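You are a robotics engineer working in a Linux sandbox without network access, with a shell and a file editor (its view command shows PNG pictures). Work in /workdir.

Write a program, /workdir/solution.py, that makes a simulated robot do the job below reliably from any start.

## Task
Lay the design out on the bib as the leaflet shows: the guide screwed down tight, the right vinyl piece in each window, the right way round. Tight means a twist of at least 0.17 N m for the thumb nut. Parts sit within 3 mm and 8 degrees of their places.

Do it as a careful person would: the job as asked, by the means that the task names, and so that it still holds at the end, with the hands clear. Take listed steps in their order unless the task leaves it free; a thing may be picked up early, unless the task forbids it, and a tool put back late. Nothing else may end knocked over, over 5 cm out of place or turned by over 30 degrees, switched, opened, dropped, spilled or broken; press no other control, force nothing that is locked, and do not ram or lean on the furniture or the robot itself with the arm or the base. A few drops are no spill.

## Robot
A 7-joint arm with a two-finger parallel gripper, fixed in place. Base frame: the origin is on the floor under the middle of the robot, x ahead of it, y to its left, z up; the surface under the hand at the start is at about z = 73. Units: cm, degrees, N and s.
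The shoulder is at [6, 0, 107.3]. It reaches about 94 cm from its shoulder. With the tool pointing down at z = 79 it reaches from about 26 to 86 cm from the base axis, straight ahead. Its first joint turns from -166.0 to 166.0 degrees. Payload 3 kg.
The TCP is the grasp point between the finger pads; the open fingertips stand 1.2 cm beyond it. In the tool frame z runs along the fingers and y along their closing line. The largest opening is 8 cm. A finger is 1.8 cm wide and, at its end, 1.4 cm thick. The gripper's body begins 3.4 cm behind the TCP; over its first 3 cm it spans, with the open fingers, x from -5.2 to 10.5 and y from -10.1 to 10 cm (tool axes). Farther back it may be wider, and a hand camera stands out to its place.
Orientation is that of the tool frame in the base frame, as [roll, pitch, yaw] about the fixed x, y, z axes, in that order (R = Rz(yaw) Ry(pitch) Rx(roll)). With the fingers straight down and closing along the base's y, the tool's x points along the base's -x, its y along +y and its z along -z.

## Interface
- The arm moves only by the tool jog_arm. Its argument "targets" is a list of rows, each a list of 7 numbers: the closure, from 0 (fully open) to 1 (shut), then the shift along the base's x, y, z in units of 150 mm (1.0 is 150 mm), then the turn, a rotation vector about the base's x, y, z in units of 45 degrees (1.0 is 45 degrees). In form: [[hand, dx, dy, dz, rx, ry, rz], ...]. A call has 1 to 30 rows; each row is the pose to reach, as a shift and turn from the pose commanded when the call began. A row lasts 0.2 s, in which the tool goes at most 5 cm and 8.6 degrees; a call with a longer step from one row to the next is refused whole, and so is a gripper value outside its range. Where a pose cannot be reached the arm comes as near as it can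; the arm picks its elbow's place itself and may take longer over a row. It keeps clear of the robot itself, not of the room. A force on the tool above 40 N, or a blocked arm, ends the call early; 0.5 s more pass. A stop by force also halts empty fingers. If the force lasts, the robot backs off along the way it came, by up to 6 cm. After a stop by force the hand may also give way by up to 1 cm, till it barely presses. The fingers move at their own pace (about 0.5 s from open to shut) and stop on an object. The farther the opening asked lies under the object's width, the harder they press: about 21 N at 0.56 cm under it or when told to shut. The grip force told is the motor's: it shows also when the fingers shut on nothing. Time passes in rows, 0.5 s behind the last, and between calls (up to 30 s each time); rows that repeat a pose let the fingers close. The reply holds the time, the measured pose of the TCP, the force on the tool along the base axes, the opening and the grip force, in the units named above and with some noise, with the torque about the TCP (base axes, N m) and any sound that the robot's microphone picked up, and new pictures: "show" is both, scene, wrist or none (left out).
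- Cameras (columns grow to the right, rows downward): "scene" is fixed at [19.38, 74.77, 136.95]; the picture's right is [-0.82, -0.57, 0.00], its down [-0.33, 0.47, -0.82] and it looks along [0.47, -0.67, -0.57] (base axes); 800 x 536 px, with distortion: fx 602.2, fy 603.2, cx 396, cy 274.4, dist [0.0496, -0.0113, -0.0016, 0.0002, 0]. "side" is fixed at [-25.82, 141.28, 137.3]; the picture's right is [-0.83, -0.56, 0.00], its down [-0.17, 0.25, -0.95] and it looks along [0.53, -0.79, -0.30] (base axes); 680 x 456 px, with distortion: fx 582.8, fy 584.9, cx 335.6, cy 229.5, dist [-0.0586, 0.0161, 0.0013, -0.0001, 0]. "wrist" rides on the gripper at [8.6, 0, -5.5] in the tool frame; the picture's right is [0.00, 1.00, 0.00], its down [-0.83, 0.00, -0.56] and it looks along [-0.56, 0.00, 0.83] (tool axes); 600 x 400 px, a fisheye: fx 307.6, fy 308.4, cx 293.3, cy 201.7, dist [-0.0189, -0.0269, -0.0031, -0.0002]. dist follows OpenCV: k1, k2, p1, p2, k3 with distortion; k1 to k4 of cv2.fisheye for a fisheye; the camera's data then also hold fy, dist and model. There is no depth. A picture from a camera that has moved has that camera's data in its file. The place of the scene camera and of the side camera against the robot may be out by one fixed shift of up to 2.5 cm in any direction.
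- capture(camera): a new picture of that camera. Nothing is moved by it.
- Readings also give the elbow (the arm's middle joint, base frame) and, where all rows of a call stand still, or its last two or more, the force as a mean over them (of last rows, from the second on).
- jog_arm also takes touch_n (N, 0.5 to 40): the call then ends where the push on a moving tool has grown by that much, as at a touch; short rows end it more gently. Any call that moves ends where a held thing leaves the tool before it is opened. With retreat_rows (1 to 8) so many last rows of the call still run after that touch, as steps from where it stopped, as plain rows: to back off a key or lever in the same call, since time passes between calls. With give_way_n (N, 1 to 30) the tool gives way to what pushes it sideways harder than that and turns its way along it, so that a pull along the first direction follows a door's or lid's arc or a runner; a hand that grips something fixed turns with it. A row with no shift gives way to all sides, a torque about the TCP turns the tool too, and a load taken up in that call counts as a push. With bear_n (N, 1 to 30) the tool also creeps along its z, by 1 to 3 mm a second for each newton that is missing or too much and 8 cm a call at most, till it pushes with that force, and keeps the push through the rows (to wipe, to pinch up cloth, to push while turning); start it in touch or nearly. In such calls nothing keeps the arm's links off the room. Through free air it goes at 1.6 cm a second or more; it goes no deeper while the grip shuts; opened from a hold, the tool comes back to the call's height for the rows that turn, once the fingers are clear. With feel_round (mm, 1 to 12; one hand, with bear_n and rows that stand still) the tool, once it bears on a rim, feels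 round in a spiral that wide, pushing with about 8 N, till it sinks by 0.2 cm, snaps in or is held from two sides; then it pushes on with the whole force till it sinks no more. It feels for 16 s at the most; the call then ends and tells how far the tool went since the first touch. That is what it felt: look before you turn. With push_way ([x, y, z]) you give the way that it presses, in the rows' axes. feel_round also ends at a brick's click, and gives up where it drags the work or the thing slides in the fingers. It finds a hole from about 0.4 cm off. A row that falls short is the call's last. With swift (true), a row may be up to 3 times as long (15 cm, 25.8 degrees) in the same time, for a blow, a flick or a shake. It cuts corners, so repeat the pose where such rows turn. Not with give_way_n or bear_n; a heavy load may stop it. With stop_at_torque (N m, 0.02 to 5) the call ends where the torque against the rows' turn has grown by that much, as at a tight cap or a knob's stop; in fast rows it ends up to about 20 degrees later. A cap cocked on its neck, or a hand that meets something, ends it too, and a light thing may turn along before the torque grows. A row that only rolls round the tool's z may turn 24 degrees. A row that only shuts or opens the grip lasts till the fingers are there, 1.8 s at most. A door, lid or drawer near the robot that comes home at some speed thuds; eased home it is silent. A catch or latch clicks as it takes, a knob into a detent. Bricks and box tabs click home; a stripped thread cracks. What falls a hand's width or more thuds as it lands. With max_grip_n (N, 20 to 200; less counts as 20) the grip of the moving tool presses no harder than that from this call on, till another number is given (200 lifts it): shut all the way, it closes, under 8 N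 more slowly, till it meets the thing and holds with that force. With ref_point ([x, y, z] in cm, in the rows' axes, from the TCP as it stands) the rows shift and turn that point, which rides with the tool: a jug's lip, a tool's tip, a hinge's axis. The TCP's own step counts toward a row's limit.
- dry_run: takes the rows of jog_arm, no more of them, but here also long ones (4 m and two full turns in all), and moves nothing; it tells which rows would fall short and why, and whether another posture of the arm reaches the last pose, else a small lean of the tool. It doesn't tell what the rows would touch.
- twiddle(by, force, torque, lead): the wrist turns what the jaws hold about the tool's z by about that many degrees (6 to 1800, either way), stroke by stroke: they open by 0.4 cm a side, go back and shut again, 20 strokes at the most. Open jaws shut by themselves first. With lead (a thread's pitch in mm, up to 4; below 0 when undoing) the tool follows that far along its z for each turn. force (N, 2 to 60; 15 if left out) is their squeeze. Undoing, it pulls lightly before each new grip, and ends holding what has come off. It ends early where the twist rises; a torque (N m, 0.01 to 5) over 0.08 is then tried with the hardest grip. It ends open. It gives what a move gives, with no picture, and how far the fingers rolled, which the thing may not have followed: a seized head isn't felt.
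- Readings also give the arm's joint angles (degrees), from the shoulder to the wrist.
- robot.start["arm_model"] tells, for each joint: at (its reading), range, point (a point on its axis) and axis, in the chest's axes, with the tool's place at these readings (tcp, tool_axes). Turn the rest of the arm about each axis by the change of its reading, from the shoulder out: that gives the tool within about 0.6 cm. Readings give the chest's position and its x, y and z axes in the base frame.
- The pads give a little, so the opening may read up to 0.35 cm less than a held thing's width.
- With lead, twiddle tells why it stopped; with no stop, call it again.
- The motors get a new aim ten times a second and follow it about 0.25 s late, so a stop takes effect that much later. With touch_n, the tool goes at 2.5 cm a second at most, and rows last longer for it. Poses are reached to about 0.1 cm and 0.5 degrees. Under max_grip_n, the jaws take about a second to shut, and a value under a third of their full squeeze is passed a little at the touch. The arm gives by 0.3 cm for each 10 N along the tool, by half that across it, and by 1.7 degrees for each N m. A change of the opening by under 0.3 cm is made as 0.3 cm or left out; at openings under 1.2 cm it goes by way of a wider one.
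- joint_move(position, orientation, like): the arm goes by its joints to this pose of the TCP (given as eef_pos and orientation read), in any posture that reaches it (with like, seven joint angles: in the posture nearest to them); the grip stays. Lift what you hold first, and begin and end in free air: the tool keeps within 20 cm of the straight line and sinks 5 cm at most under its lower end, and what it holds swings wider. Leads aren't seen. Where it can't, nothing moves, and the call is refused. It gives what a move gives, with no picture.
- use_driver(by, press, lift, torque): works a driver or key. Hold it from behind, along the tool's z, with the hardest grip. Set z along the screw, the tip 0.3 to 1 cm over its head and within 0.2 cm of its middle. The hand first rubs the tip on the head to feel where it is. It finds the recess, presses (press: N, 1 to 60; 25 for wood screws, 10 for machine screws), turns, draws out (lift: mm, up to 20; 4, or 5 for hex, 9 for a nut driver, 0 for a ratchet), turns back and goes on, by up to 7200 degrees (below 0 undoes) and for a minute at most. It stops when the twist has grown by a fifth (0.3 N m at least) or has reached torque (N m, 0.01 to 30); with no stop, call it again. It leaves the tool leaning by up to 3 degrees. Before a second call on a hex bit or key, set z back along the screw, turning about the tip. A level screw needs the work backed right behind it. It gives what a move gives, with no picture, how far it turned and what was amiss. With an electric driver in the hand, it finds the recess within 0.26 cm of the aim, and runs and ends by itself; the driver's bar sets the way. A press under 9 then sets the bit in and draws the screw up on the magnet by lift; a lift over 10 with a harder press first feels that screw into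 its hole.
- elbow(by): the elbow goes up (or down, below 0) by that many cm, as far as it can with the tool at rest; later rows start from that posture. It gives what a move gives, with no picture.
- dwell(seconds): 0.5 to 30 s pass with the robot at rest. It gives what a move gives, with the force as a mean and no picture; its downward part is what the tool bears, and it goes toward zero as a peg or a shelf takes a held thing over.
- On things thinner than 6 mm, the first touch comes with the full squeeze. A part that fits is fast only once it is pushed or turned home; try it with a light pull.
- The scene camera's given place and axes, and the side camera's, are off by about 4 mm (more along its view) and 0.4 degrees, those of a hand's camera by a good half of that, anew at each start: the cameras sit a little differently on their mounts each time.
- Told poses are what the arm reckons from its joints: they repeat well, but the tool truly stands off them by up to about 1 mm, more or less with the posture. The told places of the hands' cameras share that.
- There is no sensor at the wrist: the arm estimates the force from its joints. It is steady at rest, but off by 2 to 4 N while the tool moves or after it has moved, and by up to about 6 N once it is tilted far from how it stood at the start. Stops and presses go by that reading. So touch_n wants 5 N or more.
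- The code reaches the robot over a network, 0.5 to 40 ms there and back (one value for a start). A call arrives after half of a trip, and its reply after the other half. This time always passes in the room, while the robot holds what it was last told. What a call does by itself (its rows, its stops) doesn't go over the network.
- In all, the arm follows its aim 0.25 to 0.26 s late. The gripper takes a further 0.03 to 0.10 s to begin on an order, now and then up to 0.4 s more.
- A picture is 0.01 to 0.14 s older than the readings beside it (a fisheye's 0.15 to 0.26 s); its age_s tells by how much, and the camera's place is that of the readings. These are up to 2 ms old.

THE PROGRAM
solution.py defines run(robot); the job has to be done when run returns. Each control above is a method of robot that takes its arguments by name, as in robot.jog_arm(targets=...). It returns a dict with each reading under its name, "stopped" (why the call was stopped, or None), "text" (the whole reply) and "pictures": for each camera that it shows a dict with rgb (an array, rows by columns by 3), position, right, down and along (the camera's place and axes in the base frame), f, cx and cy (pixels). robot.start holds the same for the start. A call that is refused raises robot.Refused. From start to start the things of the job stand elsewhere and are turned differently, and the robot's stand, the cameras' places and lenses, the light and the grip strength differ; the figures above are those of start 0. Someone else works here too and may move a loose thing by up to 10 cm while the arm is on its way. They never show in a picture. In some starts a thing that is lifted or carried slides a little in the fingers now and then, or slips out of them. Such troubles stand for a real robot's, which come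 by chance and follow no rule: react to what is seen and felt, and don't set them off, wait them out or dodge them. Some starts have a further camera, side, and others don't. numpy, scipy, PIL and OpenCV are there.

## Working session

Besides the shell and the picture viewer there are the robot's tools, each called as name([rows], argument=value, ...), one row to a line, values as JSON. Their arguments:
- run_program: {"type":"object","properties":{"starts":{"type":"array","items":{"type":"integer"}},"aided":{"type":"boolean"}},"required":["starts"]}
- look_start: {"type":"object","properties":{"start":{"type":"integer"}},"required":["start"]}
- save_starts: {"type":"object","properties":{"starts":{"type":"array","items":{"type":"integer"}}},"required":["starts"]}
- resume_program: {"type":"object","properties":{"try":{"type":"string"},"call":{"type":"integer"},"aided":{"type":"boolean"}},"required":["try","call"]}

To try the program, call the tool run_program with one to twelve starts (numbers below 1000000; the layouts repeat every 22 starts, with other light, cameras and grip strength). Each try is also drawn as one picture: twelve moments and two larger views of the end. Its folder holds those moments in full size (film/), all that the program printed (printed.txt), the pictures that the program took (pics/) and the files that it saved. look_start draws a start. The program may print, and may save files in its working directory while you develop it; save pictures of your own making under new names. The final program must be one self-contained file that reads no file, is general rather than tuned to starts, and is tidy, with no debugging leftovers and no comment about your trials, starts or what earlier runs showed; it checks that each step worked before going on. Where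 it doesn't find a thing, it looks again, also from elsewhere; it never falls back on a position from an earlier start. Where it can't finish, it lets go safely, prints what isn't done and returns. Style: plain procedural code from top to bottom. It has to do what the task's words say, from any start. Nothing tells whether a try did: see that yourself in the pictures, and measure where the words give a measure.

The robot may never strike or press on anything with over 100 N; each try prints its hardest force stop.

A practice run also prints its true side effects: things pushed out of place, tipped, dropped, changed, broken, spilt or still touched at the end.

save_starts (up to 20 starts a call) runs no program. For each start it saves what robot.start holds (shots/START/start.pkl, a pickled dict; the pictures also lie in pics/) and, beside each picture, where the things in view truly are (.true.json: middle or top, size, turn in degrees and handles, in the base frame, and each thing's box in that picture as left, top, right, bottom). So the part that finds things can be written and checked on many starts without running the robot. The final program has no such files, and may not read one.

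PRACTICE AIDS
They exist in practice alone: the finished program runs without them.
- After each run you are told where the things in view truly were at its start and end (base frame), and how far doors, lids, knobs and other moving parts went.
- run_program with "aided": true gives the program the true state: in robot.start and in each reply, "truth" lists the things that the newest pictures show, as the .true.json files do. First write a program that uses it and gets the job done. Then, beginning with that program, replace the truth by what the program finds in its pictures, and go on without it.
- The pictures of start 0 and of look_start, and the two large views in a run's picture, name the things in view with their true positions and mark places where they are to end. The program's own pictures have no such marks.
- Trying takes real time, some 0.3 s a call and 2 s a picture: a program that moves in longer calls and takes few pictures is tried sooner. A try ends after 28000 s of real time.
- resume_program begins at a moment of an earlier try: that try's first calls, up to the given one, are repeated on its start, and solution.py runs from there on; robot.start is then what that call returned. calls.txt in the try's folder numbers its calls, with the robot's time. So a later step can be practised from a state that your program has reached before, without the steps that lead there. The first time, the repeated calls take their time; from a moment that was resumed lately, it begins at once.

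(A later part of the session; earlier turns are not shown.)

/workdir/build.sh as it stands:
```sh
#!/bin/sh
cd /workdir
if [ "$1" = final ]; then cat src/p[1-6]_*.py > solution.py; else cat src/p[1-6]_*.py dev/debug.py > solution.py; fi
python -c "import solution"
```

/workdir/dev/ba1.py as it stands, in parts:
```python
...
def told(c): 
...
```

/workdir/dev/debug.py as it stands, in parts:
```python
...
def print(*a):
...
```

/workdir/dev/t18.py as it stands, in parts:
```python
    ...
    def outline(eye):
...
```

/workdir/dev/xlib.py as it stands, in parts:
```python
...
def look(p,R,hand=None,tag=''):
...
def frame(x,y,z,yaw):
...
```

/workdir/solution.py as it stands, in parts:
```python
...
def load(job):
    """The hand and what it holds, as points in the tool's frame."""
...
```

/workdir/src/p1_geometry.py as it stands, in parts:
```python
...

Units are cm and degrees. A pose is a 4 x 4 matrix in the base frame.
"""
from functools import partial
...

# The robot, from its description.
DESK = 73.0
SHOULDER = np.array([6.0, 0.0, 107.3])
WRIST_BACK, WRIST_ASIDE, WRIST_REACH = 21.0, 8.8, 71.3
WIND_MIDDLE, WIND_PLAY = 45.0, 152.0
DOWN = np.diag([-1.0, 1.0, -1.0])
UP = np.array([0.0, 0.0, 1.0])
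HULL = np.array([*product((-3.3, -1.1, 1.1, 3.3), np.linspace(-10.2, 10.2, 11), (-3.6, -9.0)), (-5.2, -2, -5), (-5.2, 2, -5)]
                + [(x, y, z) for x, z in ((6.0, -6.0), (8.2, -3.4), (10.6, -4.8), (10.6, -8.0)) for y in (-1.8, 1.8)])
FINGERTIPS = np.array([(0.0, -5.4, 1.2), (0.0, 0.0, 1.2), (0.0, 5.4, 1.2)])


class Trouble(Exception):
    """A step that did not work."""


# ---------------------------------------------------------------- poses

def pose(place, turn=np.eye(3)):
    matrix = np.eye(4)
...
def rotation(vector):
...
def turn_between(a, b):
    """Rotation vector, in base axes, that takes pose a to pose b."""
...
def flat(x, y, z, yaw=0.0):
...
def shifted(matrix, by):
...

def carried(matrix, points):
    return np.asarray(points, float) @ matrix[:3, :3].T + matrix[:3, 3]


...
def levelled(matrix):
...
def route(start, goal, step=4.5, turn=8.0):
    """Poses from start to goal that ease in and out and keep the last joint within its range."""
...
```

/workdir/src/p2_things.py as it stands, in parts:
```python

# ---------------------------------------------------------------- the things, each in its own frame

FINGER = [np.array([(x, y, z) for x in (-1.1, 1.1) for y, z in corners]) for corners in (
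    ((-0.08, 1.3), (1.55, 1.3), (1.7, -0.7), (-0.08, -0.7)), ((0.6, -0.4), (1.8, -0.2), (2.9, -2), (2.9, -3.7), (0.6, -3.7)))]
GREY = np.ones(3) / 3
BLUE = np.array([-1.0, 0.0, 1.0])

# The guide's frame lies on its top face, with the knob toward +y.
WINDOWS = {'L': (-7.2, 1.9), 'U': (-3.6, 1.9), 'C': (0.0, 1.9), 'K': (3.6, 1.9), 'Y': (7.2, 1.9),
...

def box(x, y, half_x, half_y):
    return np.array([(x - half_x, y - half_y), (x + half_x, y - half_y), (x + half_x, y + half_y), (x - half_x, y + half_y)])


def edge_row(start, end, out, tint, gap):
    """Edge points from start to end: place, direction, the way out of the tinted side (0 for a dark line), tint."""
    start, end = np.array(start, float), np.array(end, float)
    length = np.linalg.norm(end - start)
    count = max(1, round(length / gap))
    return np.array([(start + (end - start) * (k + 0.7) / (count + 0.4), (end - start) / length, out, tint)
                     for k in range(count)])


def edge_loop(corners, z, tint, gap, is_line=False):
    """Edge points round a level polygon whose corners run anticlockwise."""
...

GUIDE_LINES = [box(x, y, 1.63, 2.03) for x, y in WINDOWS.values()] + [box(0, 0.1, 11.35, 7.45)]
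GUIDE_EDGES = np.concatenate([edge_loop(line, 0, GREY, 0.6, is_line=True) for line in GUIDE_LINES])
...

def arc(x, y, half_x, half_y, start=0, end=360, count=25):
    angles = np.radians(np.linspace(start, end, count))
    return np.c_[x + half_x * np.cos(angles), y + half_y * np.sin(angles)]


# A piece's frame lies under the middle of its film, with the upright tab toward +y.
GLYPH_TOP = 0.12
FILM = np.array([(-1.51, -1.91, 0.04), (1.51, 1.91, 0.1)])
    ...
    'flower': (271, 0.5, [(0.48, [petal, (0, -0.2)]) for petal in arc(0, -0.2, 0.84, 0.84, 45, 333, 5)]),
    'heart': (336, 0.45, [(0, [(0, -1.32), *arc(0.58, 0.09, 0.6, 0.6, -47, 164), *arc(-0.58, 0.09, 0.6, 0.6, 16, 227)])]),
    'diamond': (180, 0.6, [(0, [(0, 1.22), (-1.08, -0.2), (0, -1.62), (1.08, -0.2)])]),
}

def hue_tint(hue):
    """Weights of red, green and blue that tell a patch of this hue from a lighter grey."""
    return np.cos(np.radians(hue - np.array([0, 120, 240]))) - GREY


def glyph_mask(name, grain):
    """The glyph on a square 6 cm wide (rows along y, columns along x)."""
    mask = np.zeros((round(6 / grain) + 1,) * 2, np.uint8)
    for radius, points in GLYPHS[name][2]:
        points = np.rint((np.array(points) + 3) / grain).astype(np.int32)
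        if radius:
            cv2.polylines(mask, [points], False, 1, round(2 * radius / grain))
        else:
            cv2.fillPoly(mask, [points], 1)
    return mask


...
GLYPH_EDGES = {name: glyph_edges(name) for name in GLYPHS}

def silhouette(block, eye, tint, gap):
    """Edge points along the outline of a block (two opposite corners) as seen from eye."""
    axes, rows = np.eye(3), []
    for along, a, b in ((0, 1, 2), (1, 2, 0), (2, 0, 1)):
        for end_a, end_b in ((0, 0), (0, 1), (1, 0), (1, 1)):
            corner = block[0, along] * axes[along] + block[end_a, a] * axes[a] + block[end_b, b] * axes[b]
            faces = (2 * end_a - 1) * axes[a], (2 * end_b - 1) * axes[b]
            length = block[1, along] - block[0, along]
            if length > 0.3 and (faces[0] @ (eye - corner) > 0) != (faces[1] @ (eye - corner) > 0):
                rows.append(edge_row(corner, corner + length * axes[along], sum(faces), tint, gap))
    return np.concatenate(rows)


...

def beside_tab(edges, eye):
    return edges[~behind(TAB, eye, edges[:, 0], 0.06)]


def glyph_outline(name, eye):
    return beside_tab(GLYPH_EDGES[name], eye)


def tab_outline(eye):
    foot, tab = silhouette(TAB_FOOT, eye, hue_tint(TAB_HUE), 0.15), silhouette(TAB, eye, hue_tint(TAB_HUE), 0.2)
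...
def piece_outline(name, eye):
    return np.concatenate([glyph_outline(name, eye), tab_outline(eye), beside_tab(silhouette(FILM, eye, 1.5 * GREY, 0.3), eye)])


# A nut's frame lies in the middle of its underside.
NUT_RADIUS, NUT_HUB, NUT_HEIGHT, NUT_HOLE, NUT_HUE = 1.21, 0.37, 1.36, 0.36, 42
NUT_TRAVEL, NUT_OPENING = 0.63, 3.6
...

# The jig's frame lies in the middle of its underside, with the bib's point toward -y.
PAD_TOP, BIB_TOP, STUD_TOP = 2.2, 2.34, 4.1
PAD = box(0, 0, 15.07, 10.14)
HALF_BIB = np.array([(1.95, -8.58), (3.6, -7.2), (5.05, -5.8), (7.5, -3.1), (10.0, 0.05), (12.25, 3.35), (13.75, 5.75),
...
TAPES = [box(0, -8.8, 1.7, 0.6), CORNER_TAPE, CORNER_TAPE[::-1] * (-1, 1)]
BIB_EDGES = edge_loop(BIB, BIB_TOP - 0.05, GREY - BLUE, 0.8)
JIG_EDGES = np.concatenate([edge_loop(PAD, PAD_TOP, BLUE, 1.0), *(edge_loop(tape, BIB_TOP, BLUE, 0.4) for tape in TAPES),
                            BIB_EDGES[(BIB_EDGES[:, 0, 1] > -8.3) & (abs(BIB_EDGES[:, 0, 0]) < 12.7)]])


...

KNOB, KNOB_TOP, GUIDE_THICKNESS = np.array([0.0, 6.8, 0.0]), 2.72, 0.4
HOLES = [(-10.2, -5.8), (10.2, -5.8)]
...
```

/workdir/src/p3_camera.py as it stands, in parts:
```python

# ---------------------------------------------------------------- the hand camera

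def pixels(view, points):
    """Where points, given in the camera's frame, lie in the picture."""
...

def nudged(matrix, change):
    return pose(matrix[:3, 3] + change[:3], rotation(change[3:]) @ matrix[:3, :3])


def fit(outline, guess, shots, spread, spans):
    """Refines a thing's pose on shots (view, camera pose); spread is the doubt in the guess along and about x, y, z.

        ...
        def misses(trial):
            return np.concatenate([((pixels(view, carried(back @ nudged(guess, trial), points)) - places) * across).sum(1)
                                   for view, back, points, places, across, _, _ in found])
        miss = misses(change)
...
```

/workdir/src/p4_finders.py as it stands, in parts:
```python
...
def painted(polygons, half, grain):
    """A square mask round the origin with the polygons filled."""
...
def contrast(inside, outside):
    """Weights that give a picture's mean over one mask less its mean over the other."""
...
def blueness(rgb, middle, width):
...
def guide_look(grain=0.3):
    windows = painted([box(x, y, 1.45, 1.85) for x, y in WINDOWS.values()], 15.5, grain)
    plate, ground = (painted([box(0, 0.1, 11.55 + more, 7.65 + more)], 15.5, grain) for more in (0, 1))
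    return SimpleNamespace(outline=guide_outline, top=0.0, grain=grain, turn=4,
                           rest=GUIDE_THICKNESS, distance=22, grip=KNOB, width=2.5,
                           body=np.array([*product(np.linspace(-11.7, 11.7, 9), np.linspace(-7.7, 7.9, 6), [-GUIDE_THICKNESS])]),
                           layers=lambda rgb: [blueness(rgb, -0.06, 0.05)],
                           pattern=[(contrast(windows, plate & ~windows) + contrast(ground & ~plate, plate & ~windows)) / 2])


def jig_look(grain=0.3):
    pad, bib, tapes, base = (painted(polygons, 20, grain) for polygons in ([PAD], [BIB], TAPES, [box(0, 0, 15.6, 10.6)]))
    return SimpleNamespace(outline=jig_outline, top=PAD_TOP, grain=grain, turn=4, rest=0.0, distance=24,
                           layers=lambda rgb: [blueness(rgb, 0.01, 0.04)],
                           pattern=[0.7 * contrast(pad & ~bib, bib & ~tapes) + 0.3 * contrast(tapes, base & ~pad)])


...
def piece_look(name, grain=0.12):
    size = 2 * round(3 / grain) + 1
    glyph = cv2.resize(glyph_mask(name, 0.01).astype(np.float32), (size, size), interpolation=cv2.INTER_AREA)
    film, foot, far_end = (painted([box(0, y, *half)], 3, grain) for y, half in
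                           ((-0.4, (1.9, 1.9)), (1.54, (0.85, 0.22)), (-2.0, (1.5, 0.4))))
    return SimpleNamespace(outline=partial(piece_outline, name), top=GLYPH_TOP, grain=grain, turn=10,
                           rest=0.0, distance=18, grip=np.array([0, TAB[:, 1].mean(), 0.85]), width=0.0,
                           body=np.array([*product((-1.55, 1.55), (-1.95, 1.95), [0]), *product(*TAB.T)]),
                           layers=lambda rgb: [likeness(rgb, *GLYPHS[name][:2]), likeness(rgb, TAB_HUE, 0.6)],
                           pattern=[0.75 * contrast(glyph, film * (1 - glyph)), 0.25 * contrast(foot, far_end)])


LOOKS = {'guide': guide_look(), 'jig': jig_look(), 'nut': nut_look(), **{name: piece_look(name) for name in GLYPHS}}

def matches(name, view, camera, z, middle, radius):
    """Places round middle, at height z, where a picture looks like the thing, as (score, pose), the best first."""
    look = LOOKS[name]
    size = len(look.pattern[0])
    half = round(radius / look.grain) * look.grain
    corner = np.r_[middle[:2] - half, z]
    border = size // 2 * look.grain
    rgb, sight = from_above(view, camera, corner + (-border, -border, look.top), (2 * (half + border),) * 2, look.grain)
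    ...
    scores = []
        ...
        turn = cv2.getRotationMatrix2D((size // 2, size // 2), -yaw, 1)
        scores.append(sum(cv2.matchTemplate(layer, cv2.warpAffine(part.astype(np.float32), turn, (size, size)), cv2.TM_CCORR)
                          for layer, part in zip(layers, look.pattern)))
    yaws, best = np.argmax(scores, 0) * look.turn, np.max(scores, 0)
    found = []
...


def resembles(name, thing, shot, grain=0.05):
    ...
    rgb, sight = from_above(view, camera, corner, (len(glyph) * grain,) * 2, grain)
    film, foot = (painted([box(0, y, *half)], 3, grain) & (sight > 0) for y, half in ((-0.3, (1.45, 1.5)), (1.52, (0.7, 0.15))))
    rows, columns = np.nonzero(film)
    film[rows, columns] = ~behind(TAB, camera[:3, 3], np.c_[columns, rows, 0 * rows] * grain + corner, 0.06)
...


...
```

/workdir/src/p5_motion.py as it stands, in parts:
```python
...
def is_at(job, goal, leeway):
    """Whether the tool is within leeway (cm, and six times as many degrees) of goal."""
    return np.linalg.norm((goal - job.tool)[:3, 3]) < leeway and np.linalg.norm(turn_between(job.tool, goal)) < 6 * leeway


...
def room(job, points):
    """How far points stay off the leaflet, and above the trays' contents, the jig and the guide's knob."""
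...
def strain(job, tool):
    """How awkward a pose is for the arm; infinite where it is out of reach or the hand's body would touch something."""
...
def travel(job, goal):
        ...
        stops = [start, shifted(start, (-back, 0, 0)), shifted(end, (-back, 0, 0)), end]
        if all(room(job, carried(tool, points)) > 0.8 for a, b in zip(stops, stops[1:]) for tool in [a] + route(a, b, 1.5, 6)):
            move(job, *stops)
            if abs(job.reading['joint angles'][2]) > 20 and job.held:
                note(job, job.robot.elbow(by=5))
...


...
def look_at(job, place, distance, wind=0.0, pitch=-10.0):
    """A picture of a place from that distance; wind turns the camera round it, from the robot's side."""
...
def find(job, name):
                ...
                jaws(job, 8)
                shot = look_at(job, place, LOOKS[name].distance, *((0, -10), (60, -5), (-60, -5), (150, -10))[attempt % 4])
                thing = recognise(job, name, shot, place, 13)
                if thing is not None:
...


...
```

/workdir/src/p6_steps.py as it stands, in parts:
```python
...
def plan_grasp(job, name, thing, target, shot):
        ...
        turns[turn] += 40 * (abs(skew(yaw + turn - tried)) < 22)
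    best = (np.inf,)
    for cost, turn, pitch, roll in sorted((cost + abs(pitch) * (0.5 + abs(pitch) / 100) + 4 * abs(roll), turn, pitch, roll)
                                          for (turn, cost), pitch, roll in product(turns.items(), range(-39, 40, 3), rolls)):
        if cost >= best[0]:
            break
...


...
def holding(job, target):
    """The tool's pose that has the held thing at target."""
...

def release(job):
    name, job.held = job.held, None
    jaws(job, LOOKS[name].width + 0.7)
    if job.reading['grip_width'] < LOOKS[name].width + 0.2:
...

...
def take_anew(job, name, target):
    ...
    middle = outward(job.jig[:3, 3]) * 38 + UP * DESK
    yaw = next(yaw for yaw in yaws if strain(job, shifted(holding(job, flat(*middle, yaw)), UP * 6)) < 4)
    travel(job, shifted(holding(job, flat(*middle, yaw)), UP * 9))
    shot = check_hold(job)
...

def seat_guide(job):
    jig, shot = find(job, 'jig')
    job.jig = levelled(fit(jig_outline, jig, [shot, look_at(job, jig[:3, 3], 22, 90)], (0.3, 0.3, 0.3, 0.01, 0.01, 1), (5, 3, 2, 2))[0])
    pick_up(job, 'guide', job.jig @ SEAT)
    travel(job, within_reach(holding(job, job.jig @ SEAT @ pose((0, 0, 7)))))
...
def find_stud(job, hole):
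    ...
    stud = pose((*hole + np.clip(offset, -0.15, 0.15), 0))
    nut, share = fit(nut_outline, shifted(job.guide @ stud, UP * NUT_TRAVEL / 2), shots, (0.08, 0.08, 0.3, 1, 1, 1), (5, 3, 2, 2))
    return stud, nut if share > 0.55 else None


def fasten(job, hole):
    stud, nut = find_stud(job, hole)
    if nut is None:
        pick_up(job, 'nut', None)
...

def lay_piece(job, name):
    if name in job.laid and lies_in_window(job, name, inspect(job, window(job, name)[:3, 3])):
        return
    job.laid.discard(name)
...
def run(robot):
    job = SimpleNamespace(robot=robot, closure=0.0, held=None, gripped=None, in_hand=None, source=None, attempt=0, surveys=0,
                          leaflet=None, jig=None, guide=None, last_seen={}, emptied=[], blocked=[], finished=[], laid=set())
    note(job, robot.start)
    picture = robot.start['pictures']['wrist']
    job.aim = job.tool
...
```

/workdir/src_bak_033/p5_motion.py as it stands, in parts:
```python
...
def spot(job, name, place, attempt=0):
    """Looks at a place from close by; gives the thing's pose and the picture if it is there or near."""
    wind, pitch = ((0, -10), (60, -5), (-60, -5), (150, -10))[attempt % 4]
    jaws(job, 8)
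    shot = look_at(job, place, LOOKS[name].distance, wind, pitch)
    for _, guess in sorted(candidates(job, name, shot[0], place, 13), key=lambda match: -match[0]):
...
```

```bash
cd /workdir; cp solution.py dev/before_tidy.py; cp -r src src_bak_042; python - <<'E'
def edit(p,*pairs):
    s=open(p).read()
    for a,b in pairs:
        assert s.count(a)==1,(p,a,s.count(a))
        s=s.replace(a,b)
    open(p,'w').write(s)

edit('src/p1_geometry.py',
('''Units are cm and degrees. A pose is a 4 x 4 matrix in the base frame.
''','''Things are found in the hand camera's pictures by their colours and measured by fitting their outlines.
Units are cm and degrees. A pose is a 4 x 4 matrix, in the base frame unless said otherwise.
'''),
('''# The robot, from its description.
DESK = 73.0
SHOULDER = np.array([6.0, 0.0, 107.3])
WRIST_BACK, WRIST_ASIDE, WRIST_REACH = 21.0, 8.8, 71.3
WIND_MIDDLE, WIND_PLAY = 45.0, 152.0
DOWN = np.diag([-1.0, 1.0, -1.0])
UP = np.array([0.0, 0.0, 1.0])
HULL = np.array([*product((-3.3, -1.1, 1.1, 3.3), np.linspace(-10.2, 10.2, 11), (-3.6, -9.0)), (-5.2, -2, -5), (-5.2, 2, -5)]
                + [(x, y, z) for x, z in ((6.0, -6.0), (8.2, -3.4), (10.6, -4.8), (10.6, -8.0)) for y in (-1.8, 1.8)])
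FINGERTIPS = np.array([(0.0, -5.4, 1.2), (0.0, 0.0, 1.2), (0.0, 5.4, 1.2)])
''','''DESK = 73.0
UP = np.array([0.0, 0.0, 1.0])
DOWN = np.diag([-1.0, 1.0, -1.0])

# The arm: its shoulder, its wrist's place against the tool, and the range of its last joint.
SHOULDER = np.array([6.0, 0.0, 107.3])
WRIST_BACK, WRIST_ASIDE, WRIST_REACH = 21.0, 8.8, 71.3
WIND_MIDDLE, WIND_PLAY = 45.0, 152.0

# The hand, as points in the tool's frame: body and camera, open fingertips, and the two parts of a shut finger.
HULL = np.array([*product((-3.3, -1.1, 1.1, 3.3), np.linspace(-10.2, 10.2, 11), (-3.6, -9.0))]
                + [(x, y, z) for x, z in ((6.0, -6.0), (8.2, -3.4), (10.6, -4.8), (10.6, -8.0)) for y in (-1.8, 1.8)]
                + [(-5.2, -2, -5), (-5.2, 2, -5)])
FINGERTIPS = np.array([(0.0, -5.4, 1.2), (0.0, 0.0, 1.2), (0.0, 5.4, 1.2)])
FINGER = [np.array([(x, y, z) for x in (-1.1, 1.1) for y, z in corners])
          for corners in (((-0.08, 1.3), (1.55, 1.3), (1.7, -0.7), (-0.08, -0.7)),
                          ((0.6, -0.4), (1.8, -0.2), (2.9, -2), (2.9, -3.7), (0.6, -3.7)))]
'''))

s=open('src/p2_things.py').read()
head=s[:s.index('def box(')]
new_head='''

# ---------------------------------------------------------------- outlines

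# Tints: weights of red, green and blue by which an edge is told.
GREY = np.ones(3) / 3
BLUE = np.array([-1.0, 0.0, 1.0])


'''
s=s.replace(head,new_head)
def cut(a,b):
    global s
    t=s[s.index(a):s.index(b,s.index(a))] if b else s[s.index(a):]
    s=s.replace(t,'',1); return t
arc=cut('def arc(','# A piece\'s frame')
tint=cut('def hue_tint(','def glyph_mask(')
sil=cut('def silhouette(','def beside_tab(')
cut('KNOB, KNOB_TOP, GUIDE_THICKNESS',None)
s=s.replace('def box(',tint+'def box(',1).replace('def edge_row(',arc+'def edge_row(',1)
s=s.replace('GUIDE_LINES = [',sil+'''# ---------------------------------------------------------------- the things, each in its own frame

# The guide's frame lies on its top face, with the knob toward +y. WINDOWS is the leaflet's design, in its order.
WINDOWS = {'L': (-7.2, 1.9), 'U': (-3.6, 1.9), 'C': (0.0, 1.9), 'K': (3.6, 1.9), 'Y': (7.2, 1.9),
           'flower': (-3.6, -3.1), 'heart': (0.0, -4.3), 'diamond': (3.6, -3.1)}
HOLES = [(-10.2, -5.8), (10.2, -5.8)]
KNOB, KNOB_TOP, GUIDE_THICKNESS = np.array([0.0, 6.8, 0.0]), 2.72, 0.4
GUIDE_LINES = [''',1)
s=s.rstrip('\n')+'\n'
open('src/p2_things.py','w').write(s)
edit('src/p2_things.py',
("    return np.array([(x - half_x, y - half_y), (x + half_x, y - half_y), (x + half_x, y + half_y), (x - half_x, y + half_y)])",
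 "    return (x, y) + np.array([(-half_x, -half_y), (half_x, -half_y), (half_x, half_y), (-half_x, half_y)])"),
("""    'heart': (336, 0.45, [(0, [(0, -1.32), *arc(0.58, 0.09, 0.6, 0.6, -47, 164), *arc(-0.58, 0.09, 0.6, 0.6, 16, 227)])]),""",
 """    'heart': (336, 0.45, [(0, [(0, -1.32), *arc(0.58, 0.09, 0.6, 0.6, -47, 164),
                               *arc(-0.58, 0.09, 0.6, 0.6, 16, 227)])]),"""),
("""    return np.concatenate([glyph_outline(name, eye), tab_outline(eye), beside_tab(silhouette(FILM, eye, 1.5 * GREY, 0.3), eye)])""",
 """    film = silhouette(FILM, eye, 1.5 * GREY, 0.3)
    return np.concatenate([beside_tab(GLYPH_EDGES[name], eye), tab_outline(eye), beside_tab(film, eye)])"""),
("""def glyph_outline(name, eye):
    return beside_tab(GLYPH_EDGES[name], eye)


""",""),
("""JIG_EDGES = np.concatenate([edge_loop(PAD, PAD_TOP, BLUE, 1.0), *(edge_loop(tape, BIB_TOP, BLUE, 0.4) for tape in TAPES),
""","""JIG_EDGES = np.concatenate([edge_loop(PAD, PAD_TOP, BLUE, 1.0),
                            *(edge_loop(tape, BIB_TOP, BLUE, 0.4) for tape in TAPES),
"""),
("""# The jig's frame lies in the middle of its underside, with the bib's point toward -y.
PAD_TOP, BIB_TOP, STUD_TOP = 2.2, 2.34, 4.1
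""","""# The jig's frame lies in the middle of its underside, with the bib's point toward -y. SEAT is the guide's place on it.
PAD_TOP, BIB_TOP, STUD_TOP = 2.2, 2.34, 4.1
SEAT = pose((0.0, 1.3, BIB_TOP + GUIDE_THICKNESS))
"""),
("# A nut's frame lies in the middle of its underside.\n","# A nut's frame lies in the middle of its underside. Set on its stud, it stands NUT_TRAVEL over the guide.\n"))

edit('src/p3_camera.py',
("\n# ---------------------------------------------------------------- the hand camera","\n\n# ---------------------------------------------------------------- the hand camera"),
("""            return np.concatenate([((pixels(view, carried(back @ nudged(guess, trial), points)) - places) * across).sum(1)
""","""            thing = nudged(guess, trial)
            return np.concatenate([((pixels(view, carried(back @ thing, points)) - places) * across).sum(1)
"""),
('''def nudged(matrix, change):
    return pose(matrix[:3, 3] + change[:3], rotation(change[3:]) @ matrix[:3, :3])


''',''))
edit('src/p1_geometry.py',
("def carried(",'''def nudged(matrix, change):
    """The pose, shifted by the first three numbers and turned in its place by the last three."""
    return pose(matrix[:3, 3] + change[:3], rotation(change[3:]) @ matrix[:3, :3])


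def carried('''))
s=open('src/p3_camera.py').read().rstrip('\n')+'\n'; open('src/p3_camera.py','w').write(s)

edit('src/p4_finders.py',
("""    return SimpleNamespace(outline=guide_outline, top=0.0, grain=grain, turn=4,
                           rest=GUIDE_THICKNESS, distance=22, grip=KNOB, width=2.5,
                           body=np.array([*product(np.linspace(-11.7, 11.7, 9), np.linspace(-7.7, 7.9, 6), [-GUIDE_THICKNESS])]),
                           layers=lambda rgb: [blueness(rgb, -0.06, 0.05)],
                           pattern=[(contrast(windows, plate & ~windows) + contrast(ground & ~plate, plate & ~windows)) / 2])
""","""    body = np.array([*product(np.linspace(-11.7, 11.7, 9), np.linspace(-7.7, 7.9, 6), [-GUIDE_THICKNESS])])
    board = plate & ~windows
    return SimpleNamespace(outline=guide_outline, top=0.0, grain=grain, turn=4,
                           rest=GUIDE_THICKNESS, distance=22, grip=KNOB, width=2.5, body=body,
                           layers=lambda rgb: [blueness(rgb, -0.06, 0.05)],
                           pattern=[(contrast(windows, board) + contrast(ground & ~plate, board)) / 2])
"""),
("(painted(polygons, 20, grain) for polygons in ([PAD]","(painted(shapes, 20, grain) for shapes in ([PAD]"),
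("""        scores.append(sum(cv2.matchTemplate(layer, cv2.warpAffine(part.astype(np.float32), turn, (size, size)), cv2.TM_CCORR)
                          for layer, part in zip(layers, look.pattern)))
""","""        turned = [cv2.warpAffine(part.astype(np.float32), turn, (size, size)) for part in look.pattern]
        scores.append(sum(cv2.matchTemplate(layer, part, cv2.TM_CCORR) for layer, part in zip(layers, turned)))
"""),
("""    film, foot = (painted([box(0, y, *half)], 3, grain) & (sight > 0) for y, half in ((-0.3, (1.45, 1.5)), (1.52, (0.7, 0.15))))
""","""    film, foot = (painted([area], 3, grain) & (sight > 0) for area in (box(0, -0.3, 1.45, 1.5), box(0, 1.52, 0.7, 0.15)))
"""),
("""    film, foot = (painted([area], 3, grain) & (sight > 0) for area in (box(0, -0.3, 1.45, 1.5), box(0, 1.52, 0.7, 0.15)))
""","""    film, foot = (painted([area], 3, grain) & (sight > 0)
                  for area in (box(0, -0.3, 1.45, 1.5), box(0, 1.52, 0.7, 0.15)))
"""),
("""    film, foot, far_end = (painted([box(0, y, *half)], 3, grain) for y, half in
                           ((-0.4, (1.9, 1.9)), (1.54, (0.85, 0.22)), (-2.0, (1.5, 0.4))))
""","""    film, foot, far_end = (painted([area], 3, grain)
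                           for area in (box(0, -0.4, 1.9, 1.9), box(0, 1.54, 0.85, 0.22), box(0, -2.0, 1.5, 0.4)))
"""),
("LOOKS = {","""# Per thing: its outline; the pattern that a picture's layers show at height top, tried every turn degrees; the height
# of its frame at rest; the distance to look from; and, if it is carried, its grip's place and width and its body.
LOOKS = {"""))

edit('src/p5_motion.py',
("""    return np.linalg.norm((goal - job.tool)[:3, 3]) < leeway and np.linalg.norm(turn_between(job.tool, goal)) < 6 * leeway
""","""    return max(np.linalg.norm((goal - job.tool)[:3, 3]), np.linalg.norm(turn_between(job.tool, goal)) / 6) < leeway
"""),
("""        if all(room(job, carried(tool, points)) > 0.8 for a, b in zip(stops, stops[1:]) for tool in [a] + route(a, b, 1.5, 6)):
""","""        if all(room(job, carried(tool, points)) > 0.8
               for a, b in zip(stops, stops[1:]) for tool in [a] + route(a, b, 1.5, 6)):
"""),
("""                shot = look_at(job, place, LOOKS[name].distance, *((0, -10), (60, -5), (-60, -5), (150, -10))[attempt % 4])
""","""                wind, pitch = ((0, -10), (60, -5), (-60, -5), (150, -10))[attempt % 4]
                shot = look_at(job, place, LOOKS[name].distance, wind, pitch)
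"""))

edit('src/p6_steps.py',
("""    best = (np.inf,)
    for cost, turn, pitch, roll in sorted((cost + abs(pitch) * (0.5 + abs(pitch) / 100) + 4 * abs(roll), turn, pitch, roll)
                                          for (turn, cost), pitch, roll in product(turns.items(), range(-39, 40, 3), rolls)):
""","""    grasps = sorted((cost + abs(pitch) * (0.5 + abs(pitch) / 100) + 4 * abs(roll), turn, pitch, roll)
                    for (turn, cost), pitch, roll in product(turns.items(), range(-39, 40, 3), rolls))
    best = (np.inf,)
    for cost, turn, pitch, roll in grasps:
"""),
("""    job.jig = levelled(fit(jig_outline, jig, [shot, look_at(job, jig[:3, 3], 22, 90)], (0.3, 0.3, 0.3, 0.01, 0.01, 1), (5, 3, 2, 2))[0])
""","""    shots = [shot, look_at(job, jig[:3, 3], 22, 90)]
    job.jig = levelled(fit(jig_outline, jig, shots, (0.3, 0.3, 0.3, 0.01, 0.01, 1), (5, 3, 2, 2))[0])
"""),
("def seat_guide(job):\n",'def seat_guide(job):\n    """Sets the guide on the jig\'s two studs."""\n'),
("def fasten(job, hole):\n",'def fasten(job, hole):\n    """Sets a nut on the stud in this hole, unless one is there, and screws it down tight."""\n'),
("def lay_piece(job, name):\n",'def lay_piece(job, name):\n    """Lays a piece in its window, unless it is seen to lie there."""\n'),
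("def release(job):\n",'def release(job):\n    """Opens the fingers just enough, and lifts them off the thing."""\n'),
("""    nut, share = fit(nut_outline, shifted(job.guide @ stud, UP * NUT_TRAVEL / 2), shots, (0.08, 0.08, 0.3, 1, 1, 1), (5, 3, 2, 2))
""","""    halfway = shifted(job.guide @ stud, UP * NUT_TRAVEL / 2)
    nut, share = fit(nut_outline, halfway, shots, (0.08, 0.08, 0.3, 1, 1, 1), (5, 3, 2, 2))
"""),
("""    job = SimpleNamespace(robot=robot, closure=0.0, held=None, gripped=None, in_hand=None, source=None, attempt=0, surveys=0,
                          leaflet=None, jig=None, guide=None, last_seen={}, emptied=[], blocked=[], finished=[], laid=set())
""","""    job = SimpleNamespace(robot=robot, closure=0.0, held=None, gripped=None, in_hand=None, source=None,
                          leaflet=None, jig=None, guide=None, attempt=0, surveys=0,
                          last_seen={}, emptied=[], blocked=[], finished=[], laid=set())
"""),
("""    yaw = next(yaw for yaw in yaws if strain(job, shifted(holding(job, flat(*middle, yaw)), UP * 6)) < 4)
""","""    yaw = next((yaw for yaw in yaws if strain(job, shifted(holding(job, flat(*middle, yaw)), UP * 6)) < 4), None)
    if yaw is None:
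        raise Trouble(f'there is no handy place to set the {name} down')
"""))
E
./build.sh final; awk 'length>120{print FILENAME": "FNR": "length}' solution.py; python - <<'E'
import sys; sys.path[:0]=['/workdir','/workdir/dev']
import numpy as np, solution as a, before_tidy as b
for k in dir(b):
    if k.isupper():
        x,y=getattr(a,k),getattr(b,k)
        if k=='HULL': x,y=(np.array(sorted(map(tuple,v))) for v in (x,y))
        if isinstance(x,np.ndarray): assert np.allclose(x,y),k
for n in a.LOOKS:
    for p,q in zip(a.LOOKS[n].pattern,b.LOOKS[n].pattern): assert np.allclose(p,q),n
    e=np.array([5.,-7,12]); assert np.allclose(a.LOOKS[n].outline(e),b.LOOKS[n].outline(e))
print('same')
E
sed -n 1,330p solution.py
```

```text
same
"""Lays the vinyl design out on the bib: guide on the studs, nuts tight, eight pieces in their windows.

Things are found in the hand camera's pictures by their colours and measured by fitting their outlines.
Units are cm and degrees. A pose is a 4 x 4 matrix, in the base frame unless said otherwise.
"""
from functools import partial
from itertools import combinations, product
from types import SimpleNamespace

import cv2
import numpy as np
from scipy.ndimage import gaussian_filter1d, map_coordinates
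from scipy.optimize import least_squares
from scipy.spatial.transform import Rotation

DESK = 73.0
UP = np.array([0.0, 0.0, 1.0])
DOWN = np.diag([-1.0, 1.0, -1.0])

# The arm: its shoulder, its wrist's place against the tool, and the range of its last joint.
SHOULDER = np.array([6.0, 0.0, 107.3])
WRIST_BACK, WRIST_ASIDE, WRIST_REACH = 21.0, 8.8, 71.3
WIND_MIDDLE, WIND_PLAY = 45.0, 152.0

# The hand, as points in the tool's frame: body and camera, open fingertips, and the two parts of a shut finger.
HULL = np.array([*product((-3.3, -1.1, 1.1, 3.3), np.linspace(-10.2, 10.2, 11), (-3.6, -9.0))]
                + [(x, y, z) for x, z in ((6.0, -6.0), (8.2, -3.4), (10.6, -4.8), (10.6, -8.0)) for y in (-1.8, 1.8)]
                + [(-5.2, -2, -5), (-5.2, 2, -5)])
FINGERTIPS = np.array([(0.0, -5.4, 1.2), (0.0, 0.0, 1.2), (0.0, 5.4, 1.2)])
FINGER = [np.array([(x, y, z) for x in (-1.1, 1.1) for y, z in corners])
          for corners in (((-0.08, 1.3), (1.55, 1.3), (1.7, -0.7), (-0.08, -0.7)),
                          ((0.6, -0.4), (1.8, -0.2), (2.9, -2), (2.9, -3.7), (0.6, -3.7)))]


class Trouble(Exception):
    """A step that did not work."""


# ---------------------------------------------------------------- poses

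def pose(place, turn=np.eye(3)):
    matrix = np.eye(4)
    matrix[:3, :3], matrix[:3, 3] = turn, place
    return matrix


def rotation(vector):
    return Rotation.from_rotvec(vector, degrees=True).as_matrix()


def turn_between(a, b):
    """Rotation vector, in base axes, that takes pose a to pose b."""
    return Rotation.from_matrix(b[:3, :3] @ a[:3, :3].T).as_rotvec(degrees=True)


def flat(x, y, z, yaw=0.0):
    return pose((x, y, z), rotation(UP * yaw))


def shifted(matrix, by):
    return pose(matrix[:3, 3] + by, matrix[:3, :3])


def nudged(matrix, change):
    """The pose, shifted by the first three numbers and turned in its place by the last three."""
    return pose(matrix[:3, 3] + change[:3], rotation(change[3:]) @ matrix[:3, :3])


def carried(matrix, points):
    return np.asarray(points, float) @ matrix[:3, :3].T + matrix[:3, 3]


def inverse(matrix):
    return np.linalg.inv(matrix)


def heading(vector):
    return np.degrees(np.arctan2(vector[1], vector[0]))


def wrapped(angle):
    return (angle + 180.0) % 360.0 - 180.0


def sine(angle):
    return abs(np.sin(np.radians(angle)))


def slope(matrix):
    return np.degrees(np.arccos(min(1.0, abs(matrix[2, 2]))))


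def levelled(matrix):
    return flat(*matrix[:3, 3], heading(matrix[:3, 0]))


def apart(a, b):
    return np.linalg.norm(a[:2, 3] - b[:2, 3])


def hand(yaw, pitch=0.0):
    """Fingers down, turned by yaw, then pitched about their closing line (above 0 lowers the camera)."""
    return rotation(UP * yaw) @ rotation((0.0, -pitch, 0.0)) @ DOWN


def outward(place):
    way = (place - SHOULDER) * (1, 1, 0)
    return way / np.linalg.norm(way)


def lean_and_yaw(tool):
    """The tool's lean (a rotation vector) and its yaw, counted the way that the last joint is wound."""
    axis = np.cross(-UP, tool[:3, 2])
    lean = axis / max(np.linalg.norm(axis), 1e-9) * slope(tool)
    middle = heading(outward(tool[:3, 3])) + WIND_MIDDLE
    return lean, middle + wrapped(heading(-rotation(-lean) @ tool[:3, 0]) - middle)


def stretch(tool):
    """How far the wrist would be beyond its reach, and how far the last joint is from its middle."""
    along = tool[:3, 2]
    flange = tool[:3, 3] - WRIST_BACK * along - SHOULDER
    aside = flange - (flange @ along) * along
    wind = np.degrees(np.arctan2(np.cross(aside, tool[:3, 0]) @ along, -aside @ tool[:3, 0]))
    return np.hypot(np.linalg.norm(aside) - WRIST_ASIDE, flange @ along) - WRIST_REACH, abs(wrapped(wind - WIND_MIDDLE))


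def within_reach(tool):
    """The pose, drawn toward the robot as far as is needed."""
    while stretch(tool)[0] > 0:
        tool = shifted(tool, -outward(tool[:3, 3]) * (stretch(tool)[0] + 0.05))
    return tool


def route(start, goal, step=4.5, turn=8.0):
    """Poses from start to goal that ease in and out and keep the last joint within its range."""
    (lean0, yaw0), (lean1, yaw1) = lean_and_yaw(start), lean_and_yaw(goal)
    way = goal[:3, 3] - start[:3, 3]
    angle = np.hypot(np.linalg.norm(lean1 - lean0), yaw1 - yaw0)
    count = int(np.ceil(max(np.linalg.norm(way) / step, angle / turn, 1e-6)))
    speeds = np.r_[0.3, 0.7, np.ones(count - 2), 0.7, 0.3] if count > 2 else np.ones(count)
    return [within_reach(pose(start[:3, 3] + way * part,
                              rotation(lean0 + (lean1 - lean0) * part) @ hand(yaw0 + (yaw1 - yaw0) * part)))
            for part in np.cumsum(speeds[:-1]) / speeds.sum()] + [goal]



# ---------------------------------------------------------------- outlines

# Tints: weights of red, green and blue by which an edge is told.
GREY = np.ones(3) / 3
BLUE = np.array([-1.0, 0.0, 1.0])


def hue_tint(hue):
    """Weights of red, green and blue that tell a patch of this hue from a lighter grey."""
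    return np.cos(np.radians(hue - np.array([0, 120, 240]))) - GREY


def box(x, y, half_x, half_y):
    return (x, y) + np.array([(-half_x, -half_y), (half_x, -half_y), (half_x, half_y), (-half_x, half_y)])


def arc(x, y, half_x, half_y, start=0, end=360, count=25):
    angles = np.radians(np.linspace(start, end, count))
    return np.c_[x + half_x * np.cos(angles), y + half_y * np.sin(angles)]


def edge_row(start, end, out, tint, gap):
    """Edge points from start to end: place, direction, the way out of the tinted side (0 for a dark line), tint."""
    start, end = np.array(start, float), np.array(end, float)
    length = np.linalg.norm(end - start)
    count = max(1, round(length / gap))
    return np.array([(start + (end - start) * (k + 0.7) / (count + 0.4), (end - start) / length, out, tint)
                     for k in range(count)])


def edge_loop(corners, z, tint, gap, is_line=False):
    """Edge points round a level polygon whose corners run anticlockwise."""
    corners = np.c_[corners, np.full(len(corners), z)]
    return np.concatenate([edge_row(a, b, np.cross(b - a, UP) / np.linalg.norm(b - a) * (not is_line), tint, gap)
                           for a, b in zip(corners, np.roll(corners, -1, 0))])


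def silhouette(block, eye, tint, gap):
    """Edge points along the outline of a block (two opposite corners) as seen from eye."""
    axes, rows = np.eye(3), []
    for along, a, b in ((0, 1, 2), (1, 2, 0), (2, 0, 1)):
        for end_a, end_b in ((0, 0), (0, 1), (1, 0), (1, 1)):
            corner = block[0, along] * axes[along] + block[end_a, a] * axes[a] + block[end_b, b] * axes[b]
            faces = (2 * end_a - 1) * axes[a], (2 * end_b - 1) * axes[b]
            length = block[1, along] - block[0, along]
            if length > 0.3 and (faces[0] @ (eye - corner) > 0) != (faces[1] @ (eye - corner) > 0):
                rows.append(edge_row(corner, corner + length * axes[along], sum(faces), tint, gap))
    return np.concatenate(rows)


def behind(block, eye, points, margin):
    """Which points a block, grown by margin, hides from eye."""
    times = (block[:, None] + np.array([-margin, margin])[:, None, None] - eye) / (points - eye + 1e-9)
    return times.min(0).max(1) < np.minimum(times.max(0).min(1), 1)


# ---------------------------------------------------------------- the things, each in its own frame

# The guide's frame lies on its top face, with the knob toward +y. WINDOWS is the leaflet's design, in its order.
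WINDOWS = {'L': (-7.2, 1.9), 'U': (-3.6, 1.9), 'C': (0.0, 1.9), 'K': (3.6, 1.9), 'Y': (7.2, 1.9),
           'flower': (-3.6, -3.1), 'heart': (0.0, -4.3), 'diamond': (3.6, -3.1)}
HOLES = [(-10.2, -5.8), (10.2, -5.8)]
KNOB, KNOB_TOP, GUIDE_THICKNESS = np.array([0.0, 6.8, 0.0]), 2.72, 0.4
GUIDE_LINES = [box(x, y, 1.63, 2.03) for x, y in WINDOWS.values()] + [box(0, 0.1, 11.35, 7.45)]
GUIDE_EDGES = np.concatenate([edge_loop(line, 0, GREY, 0.6, is_line=True) for line in GUIDE_LINES])


def guide_outline(eye):
    return GUIDE_EDGES


# A piece's frame lies under the middle of its film, with the upright tab toward +y.
GLYPH_TOP = 0.12
FILM = np.array([(-1.51, -1.91, 0.04), (1.51, 1.91, 0.1)])
TAB_FOOT = np.array([(-0.89, 1.29, 0.11), (0.89, 1.79, 0.13)])
TAB = np.array([(-0.88, 1.67, 0.12), (0.88, 1.79, 2.0)])
TAB_HUE = 205
# Per piece: hue, saturation, and strokes as (pen radius, points); a pen radius of 0 fills a polygon.
GLYPHS = {
    'L': (0, 0.7, [(0.28, [(-0.6, 0.87), (-0.6, -1.29), (0.77, -1.29)])]),
    'U': (25, 0.8, [(0.29, [(-0.8, 0.88), *arc(0, -0.48, 0.8, 0.81, 180, 360), (0.8, 0.88)])]),
    'C': (44, 0.7, [(0.29, arc(0.11, -0.2, 0.95, 1.08, 50, 310))]),
    'K': (135, 0.55, [(0.29, [(-0.69, 0.88), (-0.69, -1.28)]), (0.29, [(0.69, 0.88), (-0.69, -0.5)]),
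                      (0.29, [(-0.21, 0.0), (0.78, -1.28)])]),
    'Y': (225, 0.6, [(0.29, [(-0.78, 0.88), (0, -0.3), (0.78, 0.88)]), (0.29, [(0, -0.3), (0, -1.28)])]),
    'flower': (271, 0.5, [(0.48, [petal, (0, -0.2)]) for petal in arc(0, -0.2, 0.84, 0.84, 45, 333, 5)]),
    'heart': (336, 0.45, [(0, [(0, -1.32), *arc(0.58, 0.09, 0.6, 0.6, -47, 164),
                               *arc(-0.58, 0.09, 0.6, 0.6, 16, 227)])]),
    'diamond': (180, 0.6, [(0, [(0, 1.22), (-1.08, -0.2), (0, -1.62), (1.08, -0.2)])]),
}


def glyph_mask(name, grain):
    """The glyph on a square 6 cm wide (rows along y, columns along x)."""
    mask = np.zeros((round(6 / grain) + 1,) * 2, np.uint8)
    for radius, points in GLYPHS[name][2]:
        points = np.rint((np.array(points) + 3) / grain).astype(np.int32)
        if radius:
            cv2.polylines(mask, [points], False, 1, round(2 * radius / grain))
        else:
            cv2.fillPoly(mask, [points], 1)
    return mask


def glyph_edges(name, grain=0.005):
    mask, edges = glyph_mask(name, grain), []
    for contour in cv2.findContours(mask, cv2.RETR_LIST, cv2.CHAIN_APPROX_NONE)[0]:
        line = np.c_[contour[:, 0] * grain - 3, np.full(len(contour), GLYPH_TOP)]
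        for back, point, ahead in zip(*(np.roll(line, k, 0)[::24] for k in (20, 0, -20))):
            way = (ahead - back) / (np.linalg.norm(ahead - back) + 1e-9)
            if len(line) > 100 and np.linalg.norm(np.cross(point - back, way)) < 0.025:
                edges.append((point, way, np.cross(UP, way), hue_tint(GLYPHS[name][0])))
    return np.array(edges)


GLYPH_EDGES = {name: glyph_edges(name) for name in GLYPHS}


def beside_tab(edges, eye):
    return edges[~behind(TAB, eye, edges[:, 0], 0.06)]


def tab_outline(eye):
    foot, tab = silhouette(TAB_FOOT, eye, hue_tint(TAB_HUE), 0.15), silhouette(TAB, eye, hue_tint(TAB_HUE), 0.2)
    return np.concatenate([beside_tab(foot, eye), tab[tab[:, 0, 2] > 0.7]])


def piece_outline(name, eye):
    film = silhouette(FILM, eye, 1.5 * GREY, 0.3)
    return np.concatenate([beside_tab(GLYPH_EDGES[name], eye), tab_outline(eye), beside_tab(film, eye)])


# A nut's frame lies in the middle of its underside. Set on its stud, it stands NUT_TRAVEL over the guide.
NUT_RADIUS, NUT_HUB, NUT_HEIGHT, NUT_HOLE, NUT_HUE = 1.21, 0.37, 1.36, 0.36, 42
NUT_TRAVEL, NUT_OPENING = 0.63, 3.6


def nut_outline(eye):
    near, far = (arc(0, 0, NUT_RADIUS, NUT_RADIUS, way - 80, way + 80, 17) for way in (heading(eye), heading(-eye)))
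    rims = [edge_loop(rim, z, tint, 9)[:-1]
            for rim, z, tint in ((near, NUT_HUB, -BLUE), (near, NUT_HEIGHT, GREY), (far, NUT_HEIGHT, -BLUE))]
    return np.concatenate(rims + [edge_loop(arc(0, 0, NUT_HOLE, NUT_HOLE, 0, 340, 18), NUT_HEIGHT, -GREY, 1)])


# The jig's frame lies in the middle of its underside, with the bib's point toward -y. SEAT is the guide's place on it.
PAD_TOP, BIB_TOP, STUD_TOP = 2.2, 2.34, 4.1
SEAT = pose((0.0, 1.3, BIB_TOP + GUIDE_THICKNESS))
PAD = box(0, 0, 15.07, 10.14)
HALF_BIB = np.array([(1.95, -8.58), (3.6, -7.2), (5.05, -5.8), (7.5, -3.1), (10.0, 0.05), (12.25, 3.35), (13.75, 5.75),
                     (12.9, 8.8), (11.0, 8.8), (8.0, 8.12), (5.0, 7.58), (1.5, 7.18)])
BIB = np.concatenate([HALF_BIB, HALF_BIB[::-1] * (-1, 1)])
CORNER_TAPE = np.array([(13.64, 5.87), (14.66, 8.69), (13.53, 9.1), (12.51, 6.28)])
TAPES = [box(0, -8.8, 1.7, 0.6), CORNER_TAPE, CORNER_TAPE[::-1] * (-1, 1)]
BIB_EDGES = edge_loop(BIB, BIB_TOP - 0.05, GREY - BLUE, 0.8)
JIG_EDGES = np.concatenate([edge_loop(PAD, PAD_TOP, BLUE, 1.0),
                            *(edge_loop(tape, BIB_TOP, BLUE, 0.4) for tape in TAPES),
                            BIB_EDGES[(BIB_EDGES[:, 0, 1] > -8.3) & (abs(BIB_EDGES[:, 0, 0]) < 12.7)]])


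def jig_outline(eye):
    return JIG_EDGES


# The leaflet's frame lies on its foot line, with x up its leaning face and z out of it.
LEAFLET_WIDTH, LEAFLET_TURN = 42.0, rotation((0, -62.5, 0))


# ---------------------------------------------------------------- the hand camera

def pixels(view, points):
    """Where points, given in the camera's frame, lie in the picture."""
    x, y, z = np.moveaxis(points, -1, 0)
    off_axis = np.hypot(x, y) + 1e-9
    angle = np.minimum(np.arctan2(off_axis, z), 1.3)
    scale = angle * np.polyval([*view.dist[::-1], 1.0], angle ** 2) / off_axis
    return np.stack([x * scale, y * scale], -1) * view.focal + view.centre


def make_view(picture, tool, opening, mount, white):
    """A picture with even colours, the tool's pose, and a mask of what the hand leaves in sight."""
    view = SimpleNamespace(rgb=picture['rgb'].astype(np.float32) / white, tool=tool, dist=list(picture['dist'])[:4],
                           focal=np.array([picture['f'], picture['fy']]),
                           centre=np.array([picture['cx'], picture['cy']]))
```

```bash
cd /workdir; python - <<'E'
import glob
for i,p in enumerate(sorted(glob.glob('src/p[1-6]_*.py'))):
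    s=open(p).read().strip('\n')+'\n'
    open(p,'w').write(('\n\n' if i else '')+s)
E
./build.sh final; python - <<'E'
import re,pickle,glob,numpy as np
s=open('/workdir/solution.py').read(); print(re.findall(r'\n{4,}',s), len(s.split('\n')))
c=[]
for f in glob.glob('/workdir/runs/04[12]_*/log.pkl'):
    c.append(pickle.load(open(f,'rb'))[0]['read']['chest position'])
print(np.min(c,0),np.max(c,0))
E
md5sum solution.py
```

```text
[] 1151
[-2.0000e-02 -1.0000e-02  1.0728e+02] [2.0000e-02 2.0000e-02 1.0731e+02]
9b016621e008d5928ccfbdbd41d9988f  solution.py
```

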